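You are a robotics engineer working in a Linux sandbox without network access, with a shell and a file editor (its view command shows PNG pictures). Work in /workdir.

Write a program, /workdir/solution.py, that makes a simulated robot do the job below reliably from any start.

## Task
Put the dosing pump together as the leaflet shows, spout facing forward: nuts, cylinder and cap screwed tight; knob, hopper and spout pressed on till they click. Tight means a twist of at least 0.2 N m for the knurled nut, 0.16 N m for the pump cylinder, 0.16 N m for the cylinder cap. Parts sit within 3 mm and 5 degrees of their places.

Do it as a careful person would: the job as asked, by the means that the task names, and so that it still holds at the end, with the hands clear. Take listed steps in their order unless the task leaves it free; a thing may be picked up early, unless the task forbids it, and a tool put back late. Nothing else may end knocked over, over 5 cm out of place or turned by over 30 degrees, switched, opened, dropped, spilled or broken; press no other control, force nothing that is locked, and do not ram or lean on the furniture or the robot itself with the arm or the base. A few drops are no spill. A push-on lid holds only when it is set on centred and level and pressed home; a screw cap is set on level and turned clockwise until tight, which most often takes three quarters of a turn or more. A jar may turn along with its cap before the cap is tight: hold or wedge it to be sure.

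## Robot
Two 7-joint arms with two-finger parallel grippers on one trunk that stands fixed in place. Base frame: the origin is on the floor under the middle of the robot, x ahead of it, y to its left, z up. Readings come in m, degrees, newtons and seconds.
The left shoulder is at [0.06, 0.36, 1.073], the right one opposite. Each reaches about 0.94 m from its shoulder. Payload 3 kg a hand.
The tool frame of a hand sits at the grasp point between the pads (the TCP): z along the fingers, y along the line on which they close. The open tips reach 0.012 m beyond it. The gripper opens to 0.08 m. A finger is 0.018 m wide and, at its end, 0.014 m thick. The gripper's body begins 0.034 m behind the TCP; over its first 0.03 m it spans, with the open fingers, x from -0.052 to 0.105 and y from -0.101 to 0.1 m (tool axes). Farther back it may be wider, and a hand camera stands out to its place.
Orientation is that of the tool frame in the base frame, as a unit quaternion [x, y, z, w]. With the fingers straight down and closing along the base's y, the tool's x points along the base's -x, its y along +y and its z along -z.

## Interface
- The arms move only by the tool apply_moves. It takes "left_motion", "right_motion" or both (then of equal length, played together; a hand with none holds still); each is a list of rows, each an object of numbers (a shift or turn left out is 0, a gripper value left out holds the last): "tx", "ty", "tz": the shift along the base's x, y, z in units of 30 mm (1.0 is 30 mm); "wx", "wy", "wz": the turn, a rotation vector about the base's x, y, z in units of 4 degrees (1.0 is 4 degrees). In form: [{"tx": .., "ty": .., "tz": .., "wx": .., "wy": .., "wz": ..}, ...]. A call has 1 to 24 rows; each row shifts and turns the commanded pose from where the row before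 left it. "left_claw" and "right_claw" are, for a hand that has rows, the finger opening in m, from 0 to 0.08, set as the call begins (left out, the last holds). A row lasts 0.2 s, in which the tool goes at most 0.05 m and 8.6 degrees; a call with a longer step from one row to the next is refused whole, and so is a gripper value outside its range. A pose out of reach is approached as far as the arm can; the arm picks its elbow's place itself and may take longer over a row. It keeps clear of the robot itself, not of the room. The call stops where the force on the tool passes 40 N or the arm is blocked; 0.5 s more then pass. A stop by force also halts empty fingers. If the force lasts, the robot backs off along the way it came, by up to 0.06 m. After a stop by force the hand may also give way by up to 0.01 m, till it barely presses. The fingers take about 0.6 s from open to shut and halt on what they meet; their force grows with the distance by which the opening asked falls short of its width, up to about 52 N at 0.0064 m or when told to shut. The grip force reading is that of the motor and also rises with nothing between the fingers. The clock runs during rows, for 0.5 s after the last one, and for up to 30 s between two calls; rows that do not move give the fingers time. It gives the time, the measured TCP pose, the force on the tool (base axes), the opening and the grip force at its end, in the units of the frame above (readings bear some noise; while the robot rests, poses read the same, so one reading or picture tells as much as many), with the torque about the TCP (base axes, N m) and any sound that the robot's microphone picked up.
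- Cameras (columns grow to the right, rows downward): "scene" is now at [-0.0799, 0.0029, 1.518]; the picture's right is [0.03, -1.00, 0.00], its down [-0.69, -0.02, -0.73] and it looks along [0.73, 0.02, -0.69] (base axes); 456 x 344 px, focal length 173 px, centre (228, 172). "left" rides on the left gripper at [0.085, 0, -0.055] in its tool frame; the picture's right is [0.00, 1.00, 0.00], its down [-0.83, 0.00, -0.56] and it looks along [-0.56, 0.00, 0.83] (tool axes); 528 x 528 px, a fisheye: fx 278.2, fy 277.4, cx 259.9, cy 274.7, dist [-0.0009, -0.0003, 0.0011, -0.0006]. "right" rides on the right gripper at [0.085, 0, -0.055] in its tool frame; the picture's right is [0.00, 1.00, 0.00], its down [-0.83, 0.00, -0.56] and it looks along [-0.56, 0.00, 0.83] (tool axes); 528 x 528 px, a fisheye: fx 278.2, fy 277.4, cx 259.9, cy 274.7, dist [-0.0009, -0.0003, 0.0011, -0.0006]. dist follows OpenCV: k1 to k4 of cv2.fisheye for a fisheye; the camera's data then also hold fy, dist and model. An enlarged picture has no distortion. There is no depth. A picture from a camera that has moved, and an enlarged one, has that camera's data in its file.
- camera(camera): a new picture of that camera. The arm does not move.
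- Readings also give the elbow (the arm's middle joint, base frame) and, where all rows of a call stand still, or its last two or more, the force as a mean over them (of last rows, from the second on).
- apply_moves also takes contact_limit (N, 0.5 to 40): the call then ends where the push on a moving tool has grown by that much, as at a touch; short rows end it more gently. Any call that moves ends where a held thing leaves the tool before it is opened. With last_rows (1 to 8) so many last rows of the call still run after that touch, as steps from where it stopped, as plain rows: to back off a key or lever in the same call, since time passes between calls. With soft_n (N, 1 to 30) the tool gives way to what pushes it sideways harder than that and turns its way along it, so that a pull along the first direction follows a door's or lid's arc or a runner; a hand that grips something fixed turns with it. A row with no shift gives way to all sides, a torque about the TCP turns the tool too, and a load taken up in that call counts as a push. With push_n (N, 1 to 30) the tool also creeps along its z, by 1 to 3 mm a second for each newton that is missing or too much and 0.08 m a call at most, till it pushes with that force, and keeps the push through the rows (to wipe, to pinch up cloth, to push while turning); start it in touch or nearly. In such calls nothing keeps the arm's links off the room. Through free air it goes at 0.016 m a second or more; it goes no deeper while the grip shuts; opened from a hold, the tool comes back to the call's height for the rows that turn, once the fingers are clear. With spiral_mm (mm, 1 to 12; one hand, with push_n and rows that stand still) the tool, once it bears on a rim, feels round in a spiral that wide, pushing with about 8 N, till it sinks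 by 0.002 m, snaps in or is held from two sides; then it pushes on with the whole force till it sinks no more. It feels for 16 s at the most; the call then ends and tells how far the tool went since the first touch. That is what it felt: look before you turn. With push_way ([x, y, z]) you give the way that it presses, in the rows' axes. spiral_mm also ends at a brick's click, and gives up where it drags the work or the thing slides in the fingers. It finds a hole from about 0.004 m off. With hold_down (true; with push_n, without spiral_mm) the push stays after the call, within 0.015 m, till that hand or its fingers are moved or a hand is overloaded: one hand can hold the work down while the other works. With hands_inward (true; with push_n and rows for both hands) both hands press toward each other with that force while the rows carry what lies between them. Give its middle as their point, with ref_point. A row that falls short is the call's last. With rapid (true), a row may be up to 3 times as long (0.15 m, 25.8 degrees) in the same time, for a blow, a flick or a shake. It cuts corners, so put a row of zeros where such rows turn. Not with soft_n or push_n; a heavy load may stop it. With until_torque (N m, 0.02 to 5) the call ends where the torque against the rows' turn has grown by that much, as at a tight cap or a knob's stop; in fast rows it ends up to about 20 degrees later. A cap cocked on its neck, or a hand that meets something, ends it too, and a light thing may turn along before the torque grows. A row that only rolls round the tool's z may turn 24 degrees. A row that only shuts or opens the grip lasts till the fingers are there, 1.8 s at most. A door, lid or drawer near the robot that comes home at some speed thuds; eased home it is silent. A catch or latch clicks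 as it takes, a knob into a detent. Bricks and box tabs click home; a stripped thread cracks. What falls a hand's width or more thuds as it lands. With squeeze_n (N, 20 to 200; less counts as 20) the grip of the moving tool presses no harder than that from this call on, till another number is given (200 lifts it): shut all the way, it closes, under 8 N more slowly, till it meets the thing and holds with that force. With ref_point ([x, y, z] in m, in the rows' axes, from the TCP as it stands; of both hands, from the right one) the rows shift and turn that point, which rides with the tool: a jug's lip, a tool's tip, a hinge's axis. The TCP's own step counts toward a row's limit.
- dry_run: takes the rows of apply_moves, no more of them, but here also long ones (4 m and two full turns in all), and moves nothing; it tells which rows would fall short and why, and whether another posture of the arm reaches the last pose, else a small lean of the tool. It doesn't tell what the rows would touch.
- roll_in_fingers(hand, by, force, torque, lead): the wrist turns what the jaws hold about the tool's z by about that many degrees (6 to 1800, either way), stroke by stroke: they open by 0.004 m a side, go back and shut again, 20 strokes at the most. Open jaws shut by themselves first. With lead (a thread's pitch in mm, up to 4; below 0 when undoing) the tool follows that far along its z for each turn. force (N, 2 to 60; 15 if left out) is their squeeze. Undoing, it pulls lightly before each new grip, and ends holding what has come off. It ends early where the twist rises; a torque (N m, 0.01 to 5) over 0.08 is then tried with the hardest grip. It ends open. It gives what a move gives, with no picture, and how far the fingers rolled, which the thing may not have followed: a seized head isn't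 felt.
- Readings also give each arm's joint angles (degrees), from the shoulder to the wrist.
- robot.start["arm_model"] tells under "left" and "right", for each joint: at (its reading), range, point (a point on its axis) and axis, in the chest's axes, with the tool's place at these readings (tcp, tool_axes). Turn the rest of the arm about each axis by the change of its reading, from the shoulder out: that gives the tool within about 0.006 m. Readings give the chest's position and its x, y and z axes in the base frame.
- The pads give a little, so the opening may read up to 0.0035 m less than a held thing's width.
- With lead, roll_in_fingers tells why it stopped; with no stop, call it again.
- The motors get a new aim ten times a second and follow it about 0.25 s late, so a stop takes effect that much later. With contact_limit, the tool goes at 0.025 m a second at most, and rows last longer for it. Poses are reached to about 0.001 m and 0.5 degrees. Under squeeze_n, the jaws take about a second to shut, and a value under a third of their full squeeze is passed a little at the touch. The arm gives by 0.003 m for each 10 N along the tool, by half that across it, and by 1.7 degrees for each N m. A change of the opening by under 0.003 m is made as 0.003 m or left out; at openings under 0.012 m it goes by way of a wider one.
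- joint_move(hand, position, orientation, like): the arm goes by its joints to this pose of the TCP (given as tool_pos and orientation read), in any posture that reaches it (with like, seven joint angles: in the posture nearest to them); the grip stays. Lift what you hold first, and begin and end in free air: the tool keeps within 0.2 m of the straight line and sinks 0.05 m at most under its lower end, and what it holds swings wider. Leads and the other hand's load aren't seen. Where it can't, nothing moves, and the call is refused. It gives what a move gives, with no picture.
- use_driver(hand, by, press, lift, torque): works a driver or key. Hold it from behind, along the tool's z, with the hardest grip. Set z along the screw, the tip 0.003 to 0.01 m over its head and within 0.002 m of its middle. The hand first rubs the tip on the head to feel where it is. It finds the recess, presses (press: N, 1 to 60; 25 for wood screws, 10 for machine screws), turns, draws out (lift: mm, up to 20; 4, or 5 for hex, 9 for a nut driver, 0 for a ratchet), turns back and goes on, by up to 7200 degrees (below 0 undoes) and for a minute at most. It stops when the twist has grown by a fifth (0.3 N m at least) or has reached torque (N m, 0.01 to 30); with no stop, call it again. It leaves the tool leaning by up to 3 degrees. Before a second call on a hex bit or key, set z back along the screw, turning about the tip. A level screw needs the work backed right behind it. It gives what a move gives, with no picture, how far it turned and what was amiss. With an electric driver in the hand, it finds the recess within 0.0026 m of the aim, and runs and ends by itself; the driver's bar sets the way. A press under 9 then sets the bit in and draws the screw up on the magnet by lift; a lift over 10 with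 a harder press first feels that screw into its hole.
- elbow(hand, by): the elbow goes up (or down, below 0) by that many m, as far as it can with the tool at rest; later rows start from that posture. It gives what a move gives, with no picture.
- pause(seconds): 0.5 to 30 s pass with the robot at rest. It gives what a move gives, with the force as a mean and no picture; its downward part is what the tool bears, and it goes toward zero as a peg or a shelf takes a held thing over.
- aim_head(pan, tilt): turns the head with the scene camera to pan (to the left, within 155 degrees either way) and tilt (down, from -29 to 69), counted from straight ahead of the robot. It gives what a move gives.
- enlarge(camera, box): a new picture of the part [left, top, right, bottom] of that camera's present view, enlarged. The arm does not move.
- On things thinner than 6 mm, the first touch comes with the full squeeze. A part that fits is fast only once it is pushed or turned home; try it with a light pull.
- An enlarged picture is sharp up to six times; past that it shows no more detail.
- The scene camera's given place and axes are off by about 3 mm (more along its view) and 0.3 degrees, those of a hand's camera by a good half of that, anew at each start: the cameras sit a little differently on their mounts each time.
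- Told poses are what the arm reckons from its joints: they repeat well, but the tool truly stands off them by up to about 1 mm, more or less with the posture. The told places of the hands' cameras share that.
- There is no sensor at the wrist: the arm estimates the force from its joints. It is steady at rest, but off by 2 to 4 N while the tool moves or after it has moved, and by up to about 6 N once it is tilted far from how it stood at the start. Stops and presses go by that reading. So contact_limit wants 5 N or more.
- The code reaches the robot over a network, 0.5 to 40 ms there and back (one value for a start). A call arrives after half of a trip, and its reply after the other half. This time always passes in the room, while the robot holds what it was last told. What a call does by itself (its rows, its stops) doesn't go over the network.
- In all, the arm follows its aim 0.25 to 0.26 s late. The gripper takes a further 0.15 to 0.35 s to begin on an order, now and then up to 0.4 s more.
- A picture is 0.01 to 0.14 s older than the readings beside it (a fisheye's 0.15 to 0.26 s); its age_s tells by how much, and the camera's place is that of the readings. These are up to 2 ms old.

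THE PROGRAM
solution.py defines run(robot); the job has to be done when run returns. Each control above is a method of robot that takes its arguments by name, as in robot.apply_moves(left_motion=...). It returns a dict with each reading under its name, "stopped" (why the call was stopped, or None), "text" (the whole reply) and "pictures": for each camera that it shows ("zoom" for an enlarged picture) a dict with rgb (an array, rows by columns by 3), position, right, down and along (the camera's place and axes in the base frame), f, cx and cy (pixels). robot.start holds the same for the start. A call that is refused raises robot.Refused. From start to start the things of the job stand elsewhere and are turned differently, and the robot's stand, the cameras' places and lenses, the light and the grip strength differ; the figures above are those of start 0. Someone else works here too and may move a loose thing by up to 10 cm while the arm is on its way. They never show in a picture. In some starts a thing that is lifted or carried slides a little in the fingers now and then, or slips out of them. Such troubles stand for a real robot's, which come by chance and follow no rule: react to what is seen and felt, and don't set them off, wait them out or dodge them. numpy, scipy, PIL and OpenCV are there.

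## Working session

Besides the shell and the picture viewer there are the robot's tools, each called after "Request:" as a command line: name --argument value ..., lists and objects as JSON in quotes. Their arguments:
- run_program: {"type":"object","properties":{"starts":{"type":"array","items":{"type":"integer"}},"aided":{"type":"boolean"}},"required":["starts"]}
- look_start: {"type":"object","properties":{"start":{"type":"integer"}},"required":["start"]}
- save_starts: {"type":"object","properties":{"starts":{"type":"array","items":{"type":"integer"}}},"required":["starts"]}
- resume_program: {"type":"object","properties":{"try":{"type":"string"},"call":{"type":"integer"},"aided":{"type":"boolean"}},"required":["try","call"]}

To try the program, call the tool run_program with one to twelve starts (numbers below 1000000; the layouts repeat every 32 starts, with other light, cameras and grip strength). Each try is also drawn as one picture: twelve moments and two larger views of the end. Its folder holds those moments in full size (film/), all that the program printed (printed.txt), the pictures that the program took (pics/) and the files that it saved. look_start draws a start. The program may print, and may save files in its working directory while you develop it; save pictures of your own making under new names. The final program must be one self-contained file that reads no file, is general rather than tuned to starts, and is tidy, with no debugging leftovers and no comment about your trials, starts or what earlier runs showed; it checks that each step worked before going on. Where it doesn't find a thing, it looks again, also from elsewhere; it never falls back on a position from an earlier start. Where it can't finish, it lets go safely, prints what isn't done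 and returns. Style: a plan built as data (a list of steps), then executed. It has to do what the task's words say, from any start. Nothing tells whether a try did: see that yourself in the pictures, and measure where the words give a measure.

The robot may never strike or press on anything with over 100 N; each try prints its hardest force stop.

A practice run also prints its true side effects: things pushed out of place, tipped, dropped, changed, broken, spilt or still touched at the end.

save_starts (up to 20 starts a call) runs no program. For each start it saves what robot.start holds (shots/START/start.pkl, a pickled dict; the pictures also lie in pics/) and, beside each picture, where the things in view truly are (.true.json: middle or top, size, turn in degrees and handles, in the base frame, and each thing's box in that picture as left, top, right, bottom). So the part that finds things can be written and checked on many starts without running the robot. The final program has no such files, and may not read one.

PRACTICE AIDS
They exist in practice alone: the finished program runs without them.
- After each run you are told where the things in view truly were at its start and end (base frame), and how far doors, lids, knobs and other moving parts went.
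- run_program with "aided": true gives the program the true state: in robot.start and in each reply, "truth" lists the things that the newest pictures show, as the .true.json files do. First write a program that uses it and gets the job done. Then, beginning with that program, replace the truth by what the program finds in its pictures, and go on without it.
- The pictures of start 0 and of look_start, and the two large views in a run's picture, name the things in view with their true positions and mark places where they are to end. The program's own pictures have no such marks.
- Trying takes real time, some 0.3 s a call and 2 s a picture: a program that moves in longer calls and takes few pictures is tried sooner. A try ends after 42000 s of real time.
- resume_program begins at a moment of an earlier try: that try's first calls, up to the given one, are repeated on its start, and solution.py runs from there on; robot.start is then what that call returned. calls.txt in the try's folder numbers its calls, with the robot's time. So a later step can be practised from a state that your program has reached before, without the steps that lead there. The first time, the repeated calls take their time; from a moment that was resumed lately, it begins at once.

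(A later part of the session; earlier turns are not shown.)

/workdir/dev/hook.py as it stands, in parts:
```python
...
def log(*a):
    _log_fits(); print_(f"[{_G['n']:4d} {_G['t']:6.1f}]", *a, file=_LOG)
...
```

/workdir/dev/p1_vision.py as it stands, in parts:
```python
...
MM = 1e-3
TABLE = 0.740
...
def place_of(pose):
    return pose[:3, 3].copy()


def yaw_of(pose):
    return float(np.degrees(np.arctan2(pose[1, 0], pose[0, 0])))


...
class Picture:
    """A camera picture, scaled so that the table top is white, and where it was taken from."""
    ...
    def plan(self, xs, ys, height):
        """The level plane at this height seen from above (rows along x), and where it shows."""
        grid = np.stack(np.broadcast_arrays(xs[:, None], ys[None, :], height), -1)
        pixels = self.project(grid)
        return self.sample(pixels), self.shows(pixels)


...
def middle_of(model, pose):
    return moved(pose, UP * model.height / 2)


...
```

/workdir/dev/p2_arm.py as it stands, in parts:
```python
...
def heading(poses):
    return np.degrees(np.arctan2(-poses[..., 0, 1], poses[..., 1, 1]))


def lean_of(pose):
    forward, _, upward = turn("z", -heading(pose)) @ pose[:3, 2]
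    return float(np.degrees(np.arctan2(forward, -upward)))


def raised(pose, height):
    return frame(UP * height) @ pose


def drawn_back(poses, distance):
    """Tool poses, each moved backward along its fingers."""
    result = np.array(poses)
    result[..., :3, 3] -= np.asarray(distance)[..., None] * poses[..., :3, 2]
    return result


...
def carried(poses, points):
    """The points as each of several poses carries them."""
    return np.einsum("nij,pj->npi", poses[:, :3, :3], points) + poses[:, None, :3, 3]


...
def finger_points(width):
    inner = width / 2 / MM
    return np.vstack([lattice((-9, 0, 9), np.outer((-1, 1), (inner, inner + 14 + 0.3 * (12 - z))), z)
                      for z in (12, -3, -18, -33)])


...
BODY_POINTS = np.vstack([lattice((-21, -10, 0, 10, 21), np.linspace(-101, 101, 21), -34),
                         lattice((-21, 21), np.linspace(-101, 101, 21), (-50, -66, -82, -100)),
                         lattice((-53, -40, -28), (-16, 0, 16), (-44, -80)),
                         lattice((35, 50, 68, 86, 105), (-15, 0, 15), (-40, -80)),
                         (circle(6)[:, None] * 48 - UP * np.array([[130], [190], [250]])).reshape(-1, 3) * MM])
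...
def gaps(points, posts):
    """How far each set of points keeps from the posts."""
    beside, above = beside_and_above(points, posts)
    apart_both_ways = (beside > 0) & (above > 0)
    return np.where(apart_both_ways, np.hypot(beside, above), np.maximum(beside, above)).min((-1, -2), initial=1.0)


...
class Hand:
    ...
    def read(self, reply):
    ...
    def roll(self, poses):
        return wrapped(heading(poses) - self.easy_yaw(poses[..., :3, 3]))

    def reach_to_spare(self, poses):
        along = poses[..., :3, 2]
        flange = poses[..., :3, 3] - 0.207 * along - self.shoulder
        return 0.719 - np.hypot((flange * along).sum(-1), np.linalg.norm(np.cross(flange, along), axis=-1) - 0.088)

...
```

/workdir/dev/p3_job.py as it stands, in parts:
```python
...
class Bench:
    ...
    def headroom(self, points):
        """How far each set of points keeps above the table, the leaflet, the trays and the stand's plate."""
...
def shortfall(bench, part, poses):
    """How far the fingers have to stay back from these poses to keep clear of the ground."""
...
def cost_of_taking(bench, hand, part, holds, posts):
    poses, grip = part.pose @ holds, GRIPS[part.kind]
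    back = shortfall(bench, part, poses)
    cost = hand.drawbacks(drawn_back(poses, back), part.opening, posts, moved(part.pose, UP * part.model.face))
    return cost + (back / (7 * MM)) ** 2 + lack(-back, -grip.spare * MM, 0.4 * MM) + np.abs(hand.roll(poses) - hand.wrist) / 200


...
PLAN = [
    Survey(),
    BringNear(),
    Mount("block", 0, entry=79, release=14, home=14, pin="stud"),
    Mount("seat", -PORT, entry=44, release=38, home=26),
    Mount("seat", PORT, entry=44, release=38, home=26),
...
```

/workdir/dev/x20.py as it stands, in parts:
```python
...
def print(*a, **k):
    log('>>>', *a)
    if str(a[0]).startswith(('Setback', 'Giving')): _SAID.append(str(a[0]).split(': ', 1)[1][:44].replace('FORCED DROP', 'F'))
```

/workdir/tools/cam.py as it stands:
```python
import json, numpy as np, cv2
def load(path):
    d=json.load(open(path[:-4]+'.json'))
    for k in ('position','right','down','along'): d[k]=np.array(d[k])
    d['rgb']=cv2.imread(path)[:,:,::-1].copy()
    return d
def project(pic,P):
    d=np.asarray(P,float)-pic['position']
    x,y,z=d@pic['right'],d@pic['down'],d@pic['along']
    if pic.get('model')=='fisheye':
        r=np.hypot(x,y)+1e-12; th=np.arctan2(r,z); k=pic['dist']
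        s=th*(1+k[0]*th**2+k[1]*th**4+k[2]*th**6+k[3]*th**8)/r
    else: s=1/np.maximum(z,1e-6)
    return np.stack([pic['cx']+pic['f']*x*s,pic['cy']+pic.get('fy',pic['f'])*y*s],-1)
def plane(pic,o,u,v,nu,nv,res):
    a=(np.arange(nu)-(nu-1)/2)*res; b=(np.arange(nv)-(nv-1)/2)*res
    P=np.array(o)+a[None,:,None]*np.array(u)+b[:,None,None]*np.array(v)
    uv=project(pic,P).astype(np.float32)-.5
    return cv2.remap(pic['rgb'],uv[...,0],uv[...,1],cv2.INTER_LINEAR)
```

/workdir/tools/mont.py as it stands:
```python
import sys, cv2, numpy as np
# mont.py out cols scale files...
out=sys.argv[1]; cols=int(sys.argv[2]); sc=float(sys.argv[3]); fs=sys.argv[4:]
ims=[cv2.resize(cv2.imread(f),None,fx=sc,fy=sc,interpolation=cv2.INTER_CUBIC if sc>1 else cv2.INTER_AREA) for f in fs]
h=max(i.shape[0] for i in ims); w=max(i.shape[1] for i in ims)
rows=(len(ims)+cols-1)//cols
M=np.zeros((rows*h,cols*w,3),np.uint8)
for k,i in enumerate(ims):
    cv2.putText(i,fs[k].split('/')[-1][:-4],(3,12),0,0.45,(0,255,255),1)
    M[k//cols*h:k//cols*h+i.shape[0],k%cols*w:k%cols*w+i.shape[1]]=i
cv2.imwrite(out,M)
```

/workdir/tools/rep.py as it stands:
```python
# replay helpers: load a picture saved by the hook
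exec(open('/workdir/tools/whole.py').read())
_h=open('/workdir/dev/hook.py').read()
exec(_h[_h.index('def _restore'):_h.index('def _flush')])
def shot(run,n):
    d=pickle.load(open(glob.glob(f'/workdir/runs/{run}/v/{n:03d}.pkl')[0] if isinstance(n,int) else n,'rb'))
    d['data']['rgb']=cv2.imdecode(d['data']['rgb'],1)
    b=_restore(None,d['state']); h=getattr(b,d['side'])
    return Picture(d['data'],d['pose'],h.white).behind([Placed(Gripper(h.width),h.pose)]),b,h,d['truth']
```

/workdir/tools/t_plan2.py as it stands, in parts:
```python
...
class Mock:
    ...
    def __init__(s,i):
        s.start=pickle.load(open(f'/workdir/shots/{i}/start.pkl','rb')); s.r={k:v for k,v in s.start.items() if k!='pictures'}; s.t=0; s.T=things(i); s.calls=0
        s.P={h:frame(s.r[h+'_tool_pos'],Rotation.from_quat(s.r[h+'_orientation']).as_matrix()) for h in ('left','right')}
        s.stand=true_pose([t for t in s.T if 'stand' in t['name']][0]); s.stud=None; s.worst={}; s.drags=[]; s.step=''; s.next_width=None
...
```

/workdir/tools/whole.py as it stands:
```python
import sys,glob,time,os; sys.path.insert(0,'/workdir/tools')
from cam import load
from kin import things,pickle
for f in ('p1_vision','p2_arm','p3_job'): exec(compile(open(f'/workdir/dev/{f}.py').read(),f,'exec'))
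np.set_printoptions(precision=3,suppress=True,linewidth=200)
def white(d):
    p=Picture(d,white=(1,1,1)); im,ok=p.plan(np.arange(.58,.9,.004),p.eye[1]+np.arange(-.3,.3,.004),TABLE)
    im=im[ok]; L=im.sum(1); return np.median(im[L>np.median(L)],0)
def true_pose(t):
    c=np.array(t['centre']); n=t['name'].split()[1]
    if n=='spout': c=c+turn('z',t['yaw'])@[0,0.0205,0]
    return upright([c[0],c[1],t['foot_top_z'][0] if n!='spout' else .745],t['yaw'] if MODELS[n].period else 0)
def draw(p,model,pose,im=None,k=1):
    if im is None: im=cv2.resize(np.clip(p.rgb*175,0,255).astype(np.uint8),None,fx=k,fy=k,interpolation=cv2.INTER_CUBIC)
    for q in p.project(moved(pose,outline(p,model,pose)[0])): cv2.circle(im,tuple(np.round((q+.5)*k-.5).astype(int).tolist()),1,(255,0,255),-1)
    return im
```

```bash
cd /workdir && cat > tools/why.py <<'EOF'
# why.py run picture kind : cost breakdown of the holds for a stray part
exec(open('/workdir/tools/rep.py').read())
def breakdown(b,hand,part,hold,posts):
    pose=(part.pose@hold)[None]; back=shortfall(b,part,pose); p=drawn_back(pose,back); body=carried(p,BODY_POINTS)
    return (f"{hand.side[0]} head {heading(p)[0]:.0f} lean {lean_of(p[0]):.0f} side {np.degrees(np.arcsin(p[0,2,1])):.0f} rel {np.degrees(np.arccos(-hold[2,2])):.0f} w {hold[2,3]/MM:.0f} | reach {hand.reach_to_spare(p)[0]/MM:.0f}/{hand.reach_to_spare(raised(p,.18))[0]/MM:.0f} roll {hand.roll(p)[0]:.0f} "
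        f"body {gaps(body,posts)[0]/MM:.0f} ground {b.headroom(body)[0]/MM:.0f} fing {gaps(carried(p,finger_points(part.opening)),posts)[0]/MM:.0f} back {back[0]/MM:.1f}")
def why(b,part,top=3):
    posts=b.posts(part); b.snags=[]
    print(part.kind,'mid',middle_of(part.model,part.pose),'axis',part.pose[:3,2],'stand',place_of(b.stand),round(yaw_of(b.stand)))
    for hand in b.hands:
        holds=np.vstack(part.holds()); holds=holds[(part.pose@holds)[:,2,2]<-.55]
        cost=cost_of_taking(b,hand,part,holds,posts)
        for i in np.argsort(cost)[:top]: print(f'  {cost[i]:.0f}',breakdown(b,hand,part,holds[i],posts))
if __name__=='__main__':
    p,b,h,tr=shot(sys.argv[1],int(sys.argv[2])); part=next(q for q in b.loose if q.kind==sys.argv[3]); why(b,part)
EOF
python3 tools/why.py 039_start5 98 cylinder; python3 tools/why.py 039_start10 166 spout;  python3 tools/why.py 039_start15 55 gasket; python3 tools/mont.py /tmp/m.png 4 0.55 runs/039_start5/v/096.jpg runs/039_start10/v/165.jpg runs/039_start15/v/054.jpg runs/039_start0/film/$(ls runs/039_start0/film | tail -1); cat tools/ik.py
```

```text
cylinder mid [ 0.821 -0.059  0.756] axis [ 0.298  0.955 -0.007] stand [0.687 0.005 0.74 ] 145
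  523 l head -107 lean 20 side -0 rel 70 w 62 | reach -56/-50 roll -35 body -1 ground 28 fing 12 back 12.2
  531 l head -107 lean 25 side -0 rel 65 w 62 | reach -55/-48 roll -35 body 1 ground 19 fing 12 back 13.0
  533 l head 73 lean -20 side 0 rel 70 w 62 | reach -56/-50 roll 145 body -1 ground 29 fing 12 back 12.2
  471 r head 73 lean 25 side 15 rel 115 w 45 | reach -16/-6 roll 6 body -10 ground 9 fing 5 back 9.8
  480 r head 73 lean 25 side 0 rel 115 w 45 | reach 23/35 roll 6 body -9 ground 16 fing -6 back 12.7
  484 r head 73 lean 5 side 0 rel 95 w 62 | reach -23/-20 roll 5 body -9 ground 46 fing -1 back 9.7
spout mid [ 0.758 -0.07   0.749] axis [0.924 0.382 0.013] stand [ 0.66 -0.03  0.74] 35
  476 l head -157 lean -27 side -15 rel 115 w 48 | reach -30/-20 roll -82 body -5 ground 18 fing 34 back 15.7
  483 l head 23 lean 21 side 15 rel 110 w 48 | reach -39/-32 roll 98 body -4 ground 15 fing 35 back 14.8
  483 l head -157 lean -21 side -15 rel 110 w 48 | reach -39/-32 roll -82 body -4 ground 20 fing 35 back 14.8
  132 r head 23 lean -4 side 15 rel 85 w 48 | reach -2/2 roll -45 body -4 ground 26 fing 40 back 12.1
  135 r head -157 lean 4 side -15 rel 85 w 48 | reach -2/2 roll 135 body -4 ground 26 fing 40 back 12.1
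  149 r head 23 lean 6 side 15 rel 95 w 48 | reach 33/41 roll -45 body -5 ground 26 fing 38 back 12.4
gasket mid [0.728 0.261 0.765] axis [0. 0. 1.] stand [0.659 0.02  0.74 ] 168
  265 l head -6 lean 0 side 0 rel 0 w 3 | reach 124/127 roll 47 body 36 ground 44 fing -10 back 0.0
  265 l head -6 lean 0 side 0 rel 0 w 3 | reach 124/127 roll 47 body 36 ground 44 fing -10 back 0.0
  267 l head 174 lean 0 side 0 rel 0 w 3 | reach 124/127 roll -133 body 36 ground 44 fing -10 back 0.0
  1746 r head 174 lean 0 side 0 rel 0 w 3 | reach -111/-109 roll 86 body 36 ground 44 fing -10 back 0.0
  1746 r head 174 lean 0 side 0 rel 0 w 3 | reach -111/-109 roll 86 body 36 ground 44 fing -10 back 0.0
  1746 r head -6 lean 0 side 0 rel 0 w 3 | reach -111/-109 roll -94 body 36 ground 44 fing -10 back 0.0
exec(open('/workdir/tools/whole.py').read())
from scipy.optimize import least_squares
S=pickle.load(open('/workdir/shots/0/start.pkl','rb'))
def fk(side,q,pts=False):
    a=S['arm_model'][side]; T=np.eye(4); P=[]
    for p,ax,at,v in zip(a['point'],a['axis'],a['at'],q):
        R=Rotation.from_rotvec(np.radians(v-at)*np.array(ax)/np.linalg.norm(ax)).as_matrix()
        P.append(moved(T,p)+[0,0,1.073])
        T=T@frame(np.array(p)-R@p,R)
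    T=frame((0,0,1.073))@T@frame(a['tcp'],np.array(a['tool_axes']).T)
    return (T,np.array(P)) if pts else T
def ik(side,goal,q0=None,w=0.002):
    a=S['arm_model'][side]; q0=np.array(a['at'] if q0 is None else q0,float); lo,hi=np.array(a['range']).T
    def f(q):
        s,r=difference(fk(side,q),goal); return np.r_[s*1000,r*3,w*(q-q0)*[3,1,3,1,1,1,1],]
    r=least_squares(f,np.clip(q0,lo+.1,hi-.1),bounds=(lo,hi),max_nfev=60)
    return r.x,np.linalg.norm(r.fun[:6])
if __name__=='__main__':
  for place in [(0.66,-0.25,0.79),(0.75,-0.2,0.79)]:
   for lean in (-45,-68):
    print(place,lean)
    for hd in range(-180,180,20):
        q=None; roll=wrapped(hd-45-10)
        for l in np.linspace(0,lean,4):
            if q is None: q=[10,30,0,90,0,60,np.clip(-roll-45,-205,115)]
            g=frame(place,pointing(hd,l)); q,e=ik('right',g,q)
        T,P=fk('right',q,True)
        print(f'  hd {hd:4d} roll {roll:4.0f} err {e:5.1f}',np.round(q).astype(int),'wrist',P[5],'elbow z',round(P[3,2],2))
```

View /tmp/m.png

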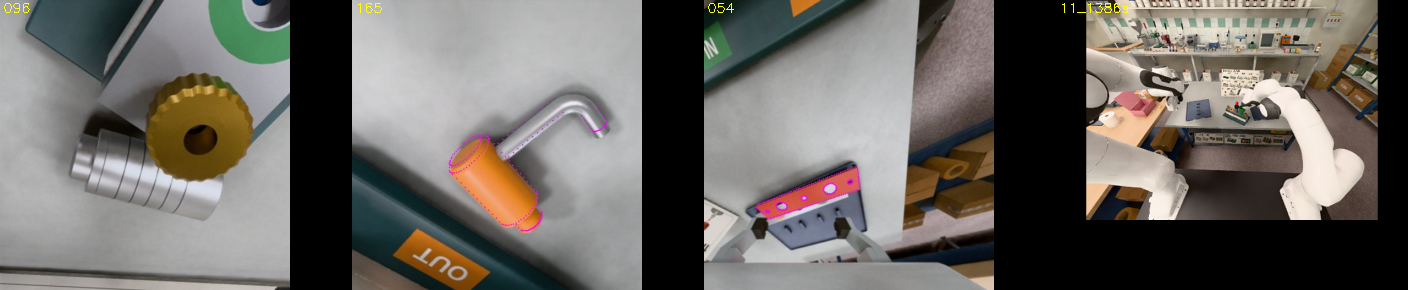

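```bash
cd /workdir && cat > tools/natural.py <<'EOF'
import re,glob,numpy as np
for f in sorted(glob.glob('/workdir/runs/*/log.txt')):
    L=open(f).read().split('\n'); step=''; grasp=None; n=0
    for l in L:
        if '=== step' in l: step=l.split('===')[1][:32]
        m=re.match(r'\[\s*\d+\s+([\d.]+)\]\s+[LR] apply.*?\[(-?[\d.]+), (-?[\d.]+), (-?[\d.]+)\] y',l)
        if not m: continue
        t,p=float(m[1]),np.array([float(m[i]) for i in (2,3,4)])
        if 'squeeze_n' in l and 'until' not in l: grasp=(t,p); n+=1
        if 'left the tool' in l and grasp: print(f.split('/')[-2],step,f'dt {t-grasp[0]:.1f} level {np.hypot(*(p-grasp[1])[:2]):.0f} up {p[2]-grasp[1][2]:.0f}',p.round())
EOF
python3 tools/natural.py; ls runs/*/log.txt | wc -l
```

```text
028_start0  step 7: setting the gasket in   dt 7.1 level 392 up 82 [641.  -0. 847.]
028_start1  step 8: setting the cover in    dt 20.6 level 326 up 90 [662. -50. 857.]
028_start3  step 6: setting the ball in on  dt 3.1 level 161 up 67 [686. -48. 831.]
033_start1  step 10: setting the nut in on  dt 2.4 level 1 up 95 [ 767. -355.  856.]
033_start1  step 12: setting the piston in  dt 2.4 level 0 up 138 [ 901. -284.  968.]
033_start13  step 7: setting the gasket in   dt 2.5 level 75 up 80 [751. 249. 840.]
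035_start0  step 16: test spout dt 2.9 level 1 up 125 [ 703. -249.  886.]
035_start29  step 9: test nut dt 2.3 level 4 up 89 [ 628. -354.  853.]
036_start13  step 11: setting the cylinder i dt 2.4 level 4 up 94 [ 900. -261.  908.]
036_start28  step 15: setting the hopper in  dt 2.2 level 1 up 85 [ 856. -249.  915.]
037_start21  step 11: setting the cylinder i dt 5.2 level 262 up 96 [696.  77. 909.]
038_start39  step 12: test piston dt 2.2 level 1 up 106 [ 823. -175.  936.]
56
```

```bash
cd /workdir
grep -E "^\[ 47[3-7]" runs/039_start0/log.txt | grep -o "heard.*" ; python3 tools/mont.py /tmp/m.png 4 0.6 runs/039_start0/v/{135,136,141,142}.jpg; cat > /tmp/lf.py <<'EOF'
exec(open('/workdir/tools/whole.py').read())
ims=[]
for i in range(0,32,2):
    d=pickle.load(open(f'/workdir/shots/{i}/start.pkl','rb'))['pictures']['scene']; p=Picture(d,white=(1,1,1))
    im,_=p.plan(np.arange(1.2,.45,-.004),np.arange(.6,-.6,-.004),TABLE); im=np.ascontiguousarray(np.clip(im,0,255).astype(np.uint8)[:,:,::-1])
    for x in (.9,1.0): cv2.line(im,(0,int((1.2-x)/.004)),(20,int((1.2-x)/.004)),(0,0,255),1)
    cv2.putText(im,str(i),(2,12),0,.4,(0,255,255)); ims.append(im)
cv2.imwrite('/tmp/m2.png',np.vstack([np.hstack(ims[k:k+4]) for k in range(0,16,4)]))
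EOF
python3 /tmp/lf.py
```

```text
(no output)
```

View /tmp/m.png

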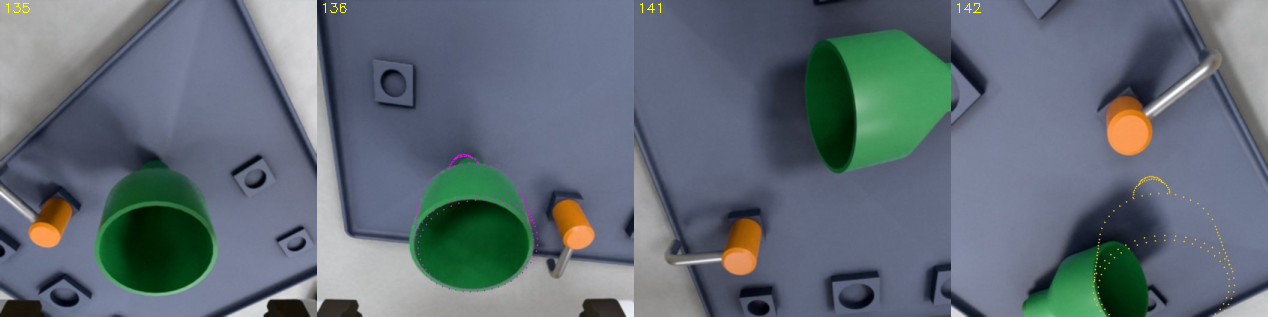

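View /tmp/m2.png

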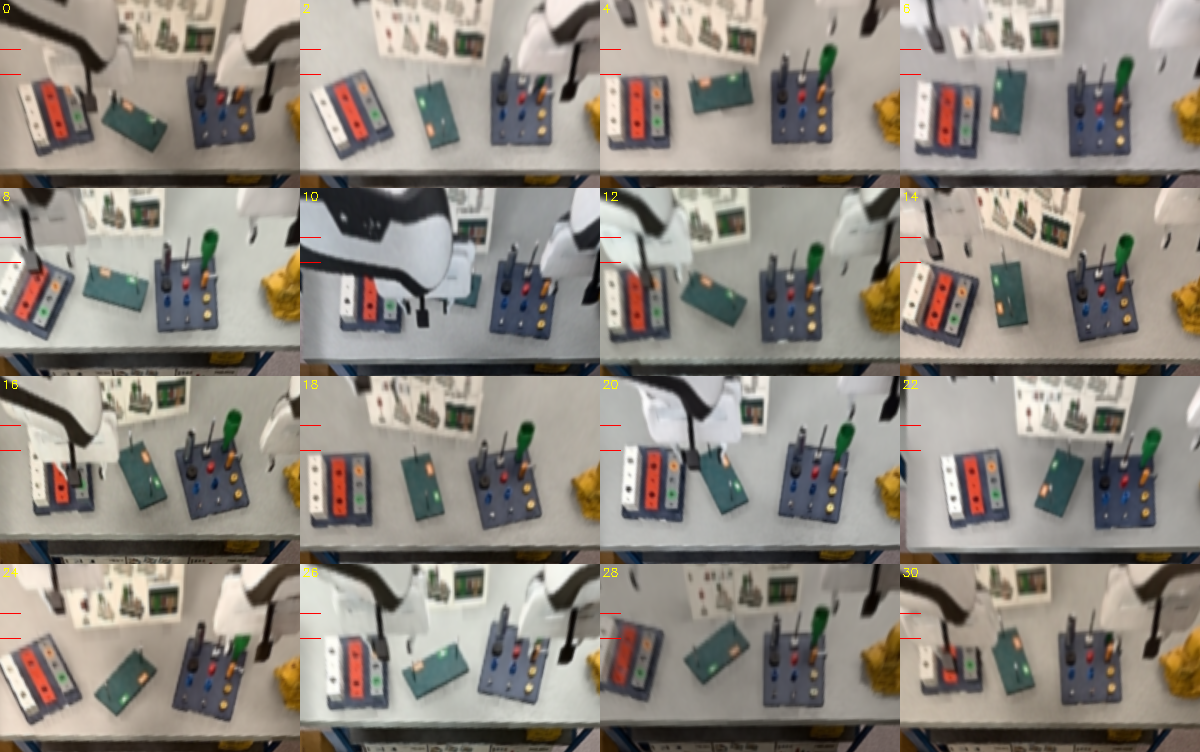

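```bash
cd /workdir && cat tools/t_drop.py; grep -h "left the tool" runs/03*/log.txt | grep -v ">>>" | grep -oE "dt[0-9.]+ .*w[0-9.]+" | sed -E 's/\[[^]]*\]//g' | cut -c1-80
```

```text
# planning test: parts in random fallen poses. usage: t_drop.py seed count [kinds]
import sys; args=sys.argv[1:]; sys.argv=['x']; __name__='m'
exec(open('/workdir/tools/t_plan2.py').read())
import copy
rng=np.random.default_rng(int(args[0])); LIMIT=12
kinds=args[2].split(',') if len(args)>2 else [k for k in GRIPS if not MODELS[k].length]
def prepared(i,kind):
    m,b=setup(i)
    for st in PLAN[:2]: st.do(b)
    for st in PLAN[2:]:
        if st.kind==kind: return m,b,st
        p=b.find(st.kind); b.loose.remove(p); b.fitted.append(Part(st.kind,frame((st.u*MM,0,st.home*MM))))
def scatter(b,st,part):
    model=part.model; src=place_of(part.pose); dst=place_of(b.site(st.u,0)); posts=b.posts(part)
    while True:
        share=0 if rng.random()<.5 else rng.random()
        place=src+(dst-src)*share+np.r_[rng.normal(0,.04,2),0]; place[2]=b.floor(place)
        tilt=0 if model.length or not model.coat else rng.choice([0,90,180] if model.squat else [0,90,90])
        tilt={'piston':{90:85},'hopper':{90:100 if rng.random()<.5 else 72}}.get(part.kind,{}).get(tilt,tilt)
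        yaw=yaw_of(part.pose)+rng.normal(0,15) if model.length else rng.uniform(0,360)
        q=Part(part.kind,resting(model,place,turn('ZYZ',(yaw,tilt,rng.choice([9,171]) if tilt else 0))),stray=True)
        hull=moved(q.pose,q.hull()); low=hull[hull[:,2]<hull[:,2].min()+.004]
        be,ab=beside_and_above(hull,posts)
        if place[0]>b.front+.03 and place[0]<.9 and not ((be<0)&(ab<0)).any() and (model.length or b.headroom(low)>-.003-.002*(tilt>0)):
            if model.length: q.pose[2,3]-=min(0,b.headroom(hull))
            return q
for n in range(int(args[1])):
    i=int(rng.integers(32)); kind=kinds[n%len(kinds)]
    m,b,st=prepared(i,kind); part=b.find(kind); q=scatter(b,st,part); b.loose[b.loose.index(part)]=q
    where='tray' if b.in_tray(place_of(q.pose)) else 'stand' if b.floor(place_of(q.pose))>TABLE else 'table'
    head=f'{n} s{i} {kind} t{tilt_of(q.pose):.0f} {where} ({q.pose[0,3]:.2f},{q.pose[1,3]:.2f})'
    LOG.clear(); m.worst={}; m.step=''; t0=time.process_time(); m.t=0
    try: hand=st.take(b); res='ok'
    except Setback as e: res=f'FAIL {e}'
    print(head,res,f't{m.t:.0f} cpu{time.process_time()-t0:.1f}',' '.join(f'{k}{v[0]:.0f}' for k,v in m.worst.items() if v[0]<{'leaf':-30,'roll':15}.get(k,5)),*LOG,flush=True)
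dt1.2   y30 l0 q7 -28 ez1.25 F  w9.3
dt1.3   y0 l20 q7 5 ez1.19 F  w0.0
dt1.3   y-16 l0 q7 -7 ez1.25 F  w42.2
dt1.8   y51 l20 q7 -52 ez1.31 F  w0.0
dt1.2   y90 l9 q7 -91 ez1.33 F  w13.4
dt1.3   y31 l20 q7 -27 ez1.16 F  w10.2
dt1.1   y-45 l10 q7 54 ez1.18 F  w33.3
dt3.3   y52 l20 q7 -16 ez1.25 F  T-0.16 w0.0
dt1.1   y135 l-10 q7 -110 ez1.21 F  T-0.03 w0.0
```

```bash
cd /workdir && ls && wc -l dev/p*.py dev/hook.py
```

```text
bak
data
dev
pics
runs
shots
solution.py
start0
tools
   509 dev/p1_old.py
   794 dev/p1_vision.py
   305 dev/p2_arm.py
    93 dev/p2_old.py
  1041 dev/p3_job.py
   172 dev/hook.py
  2914 total
```

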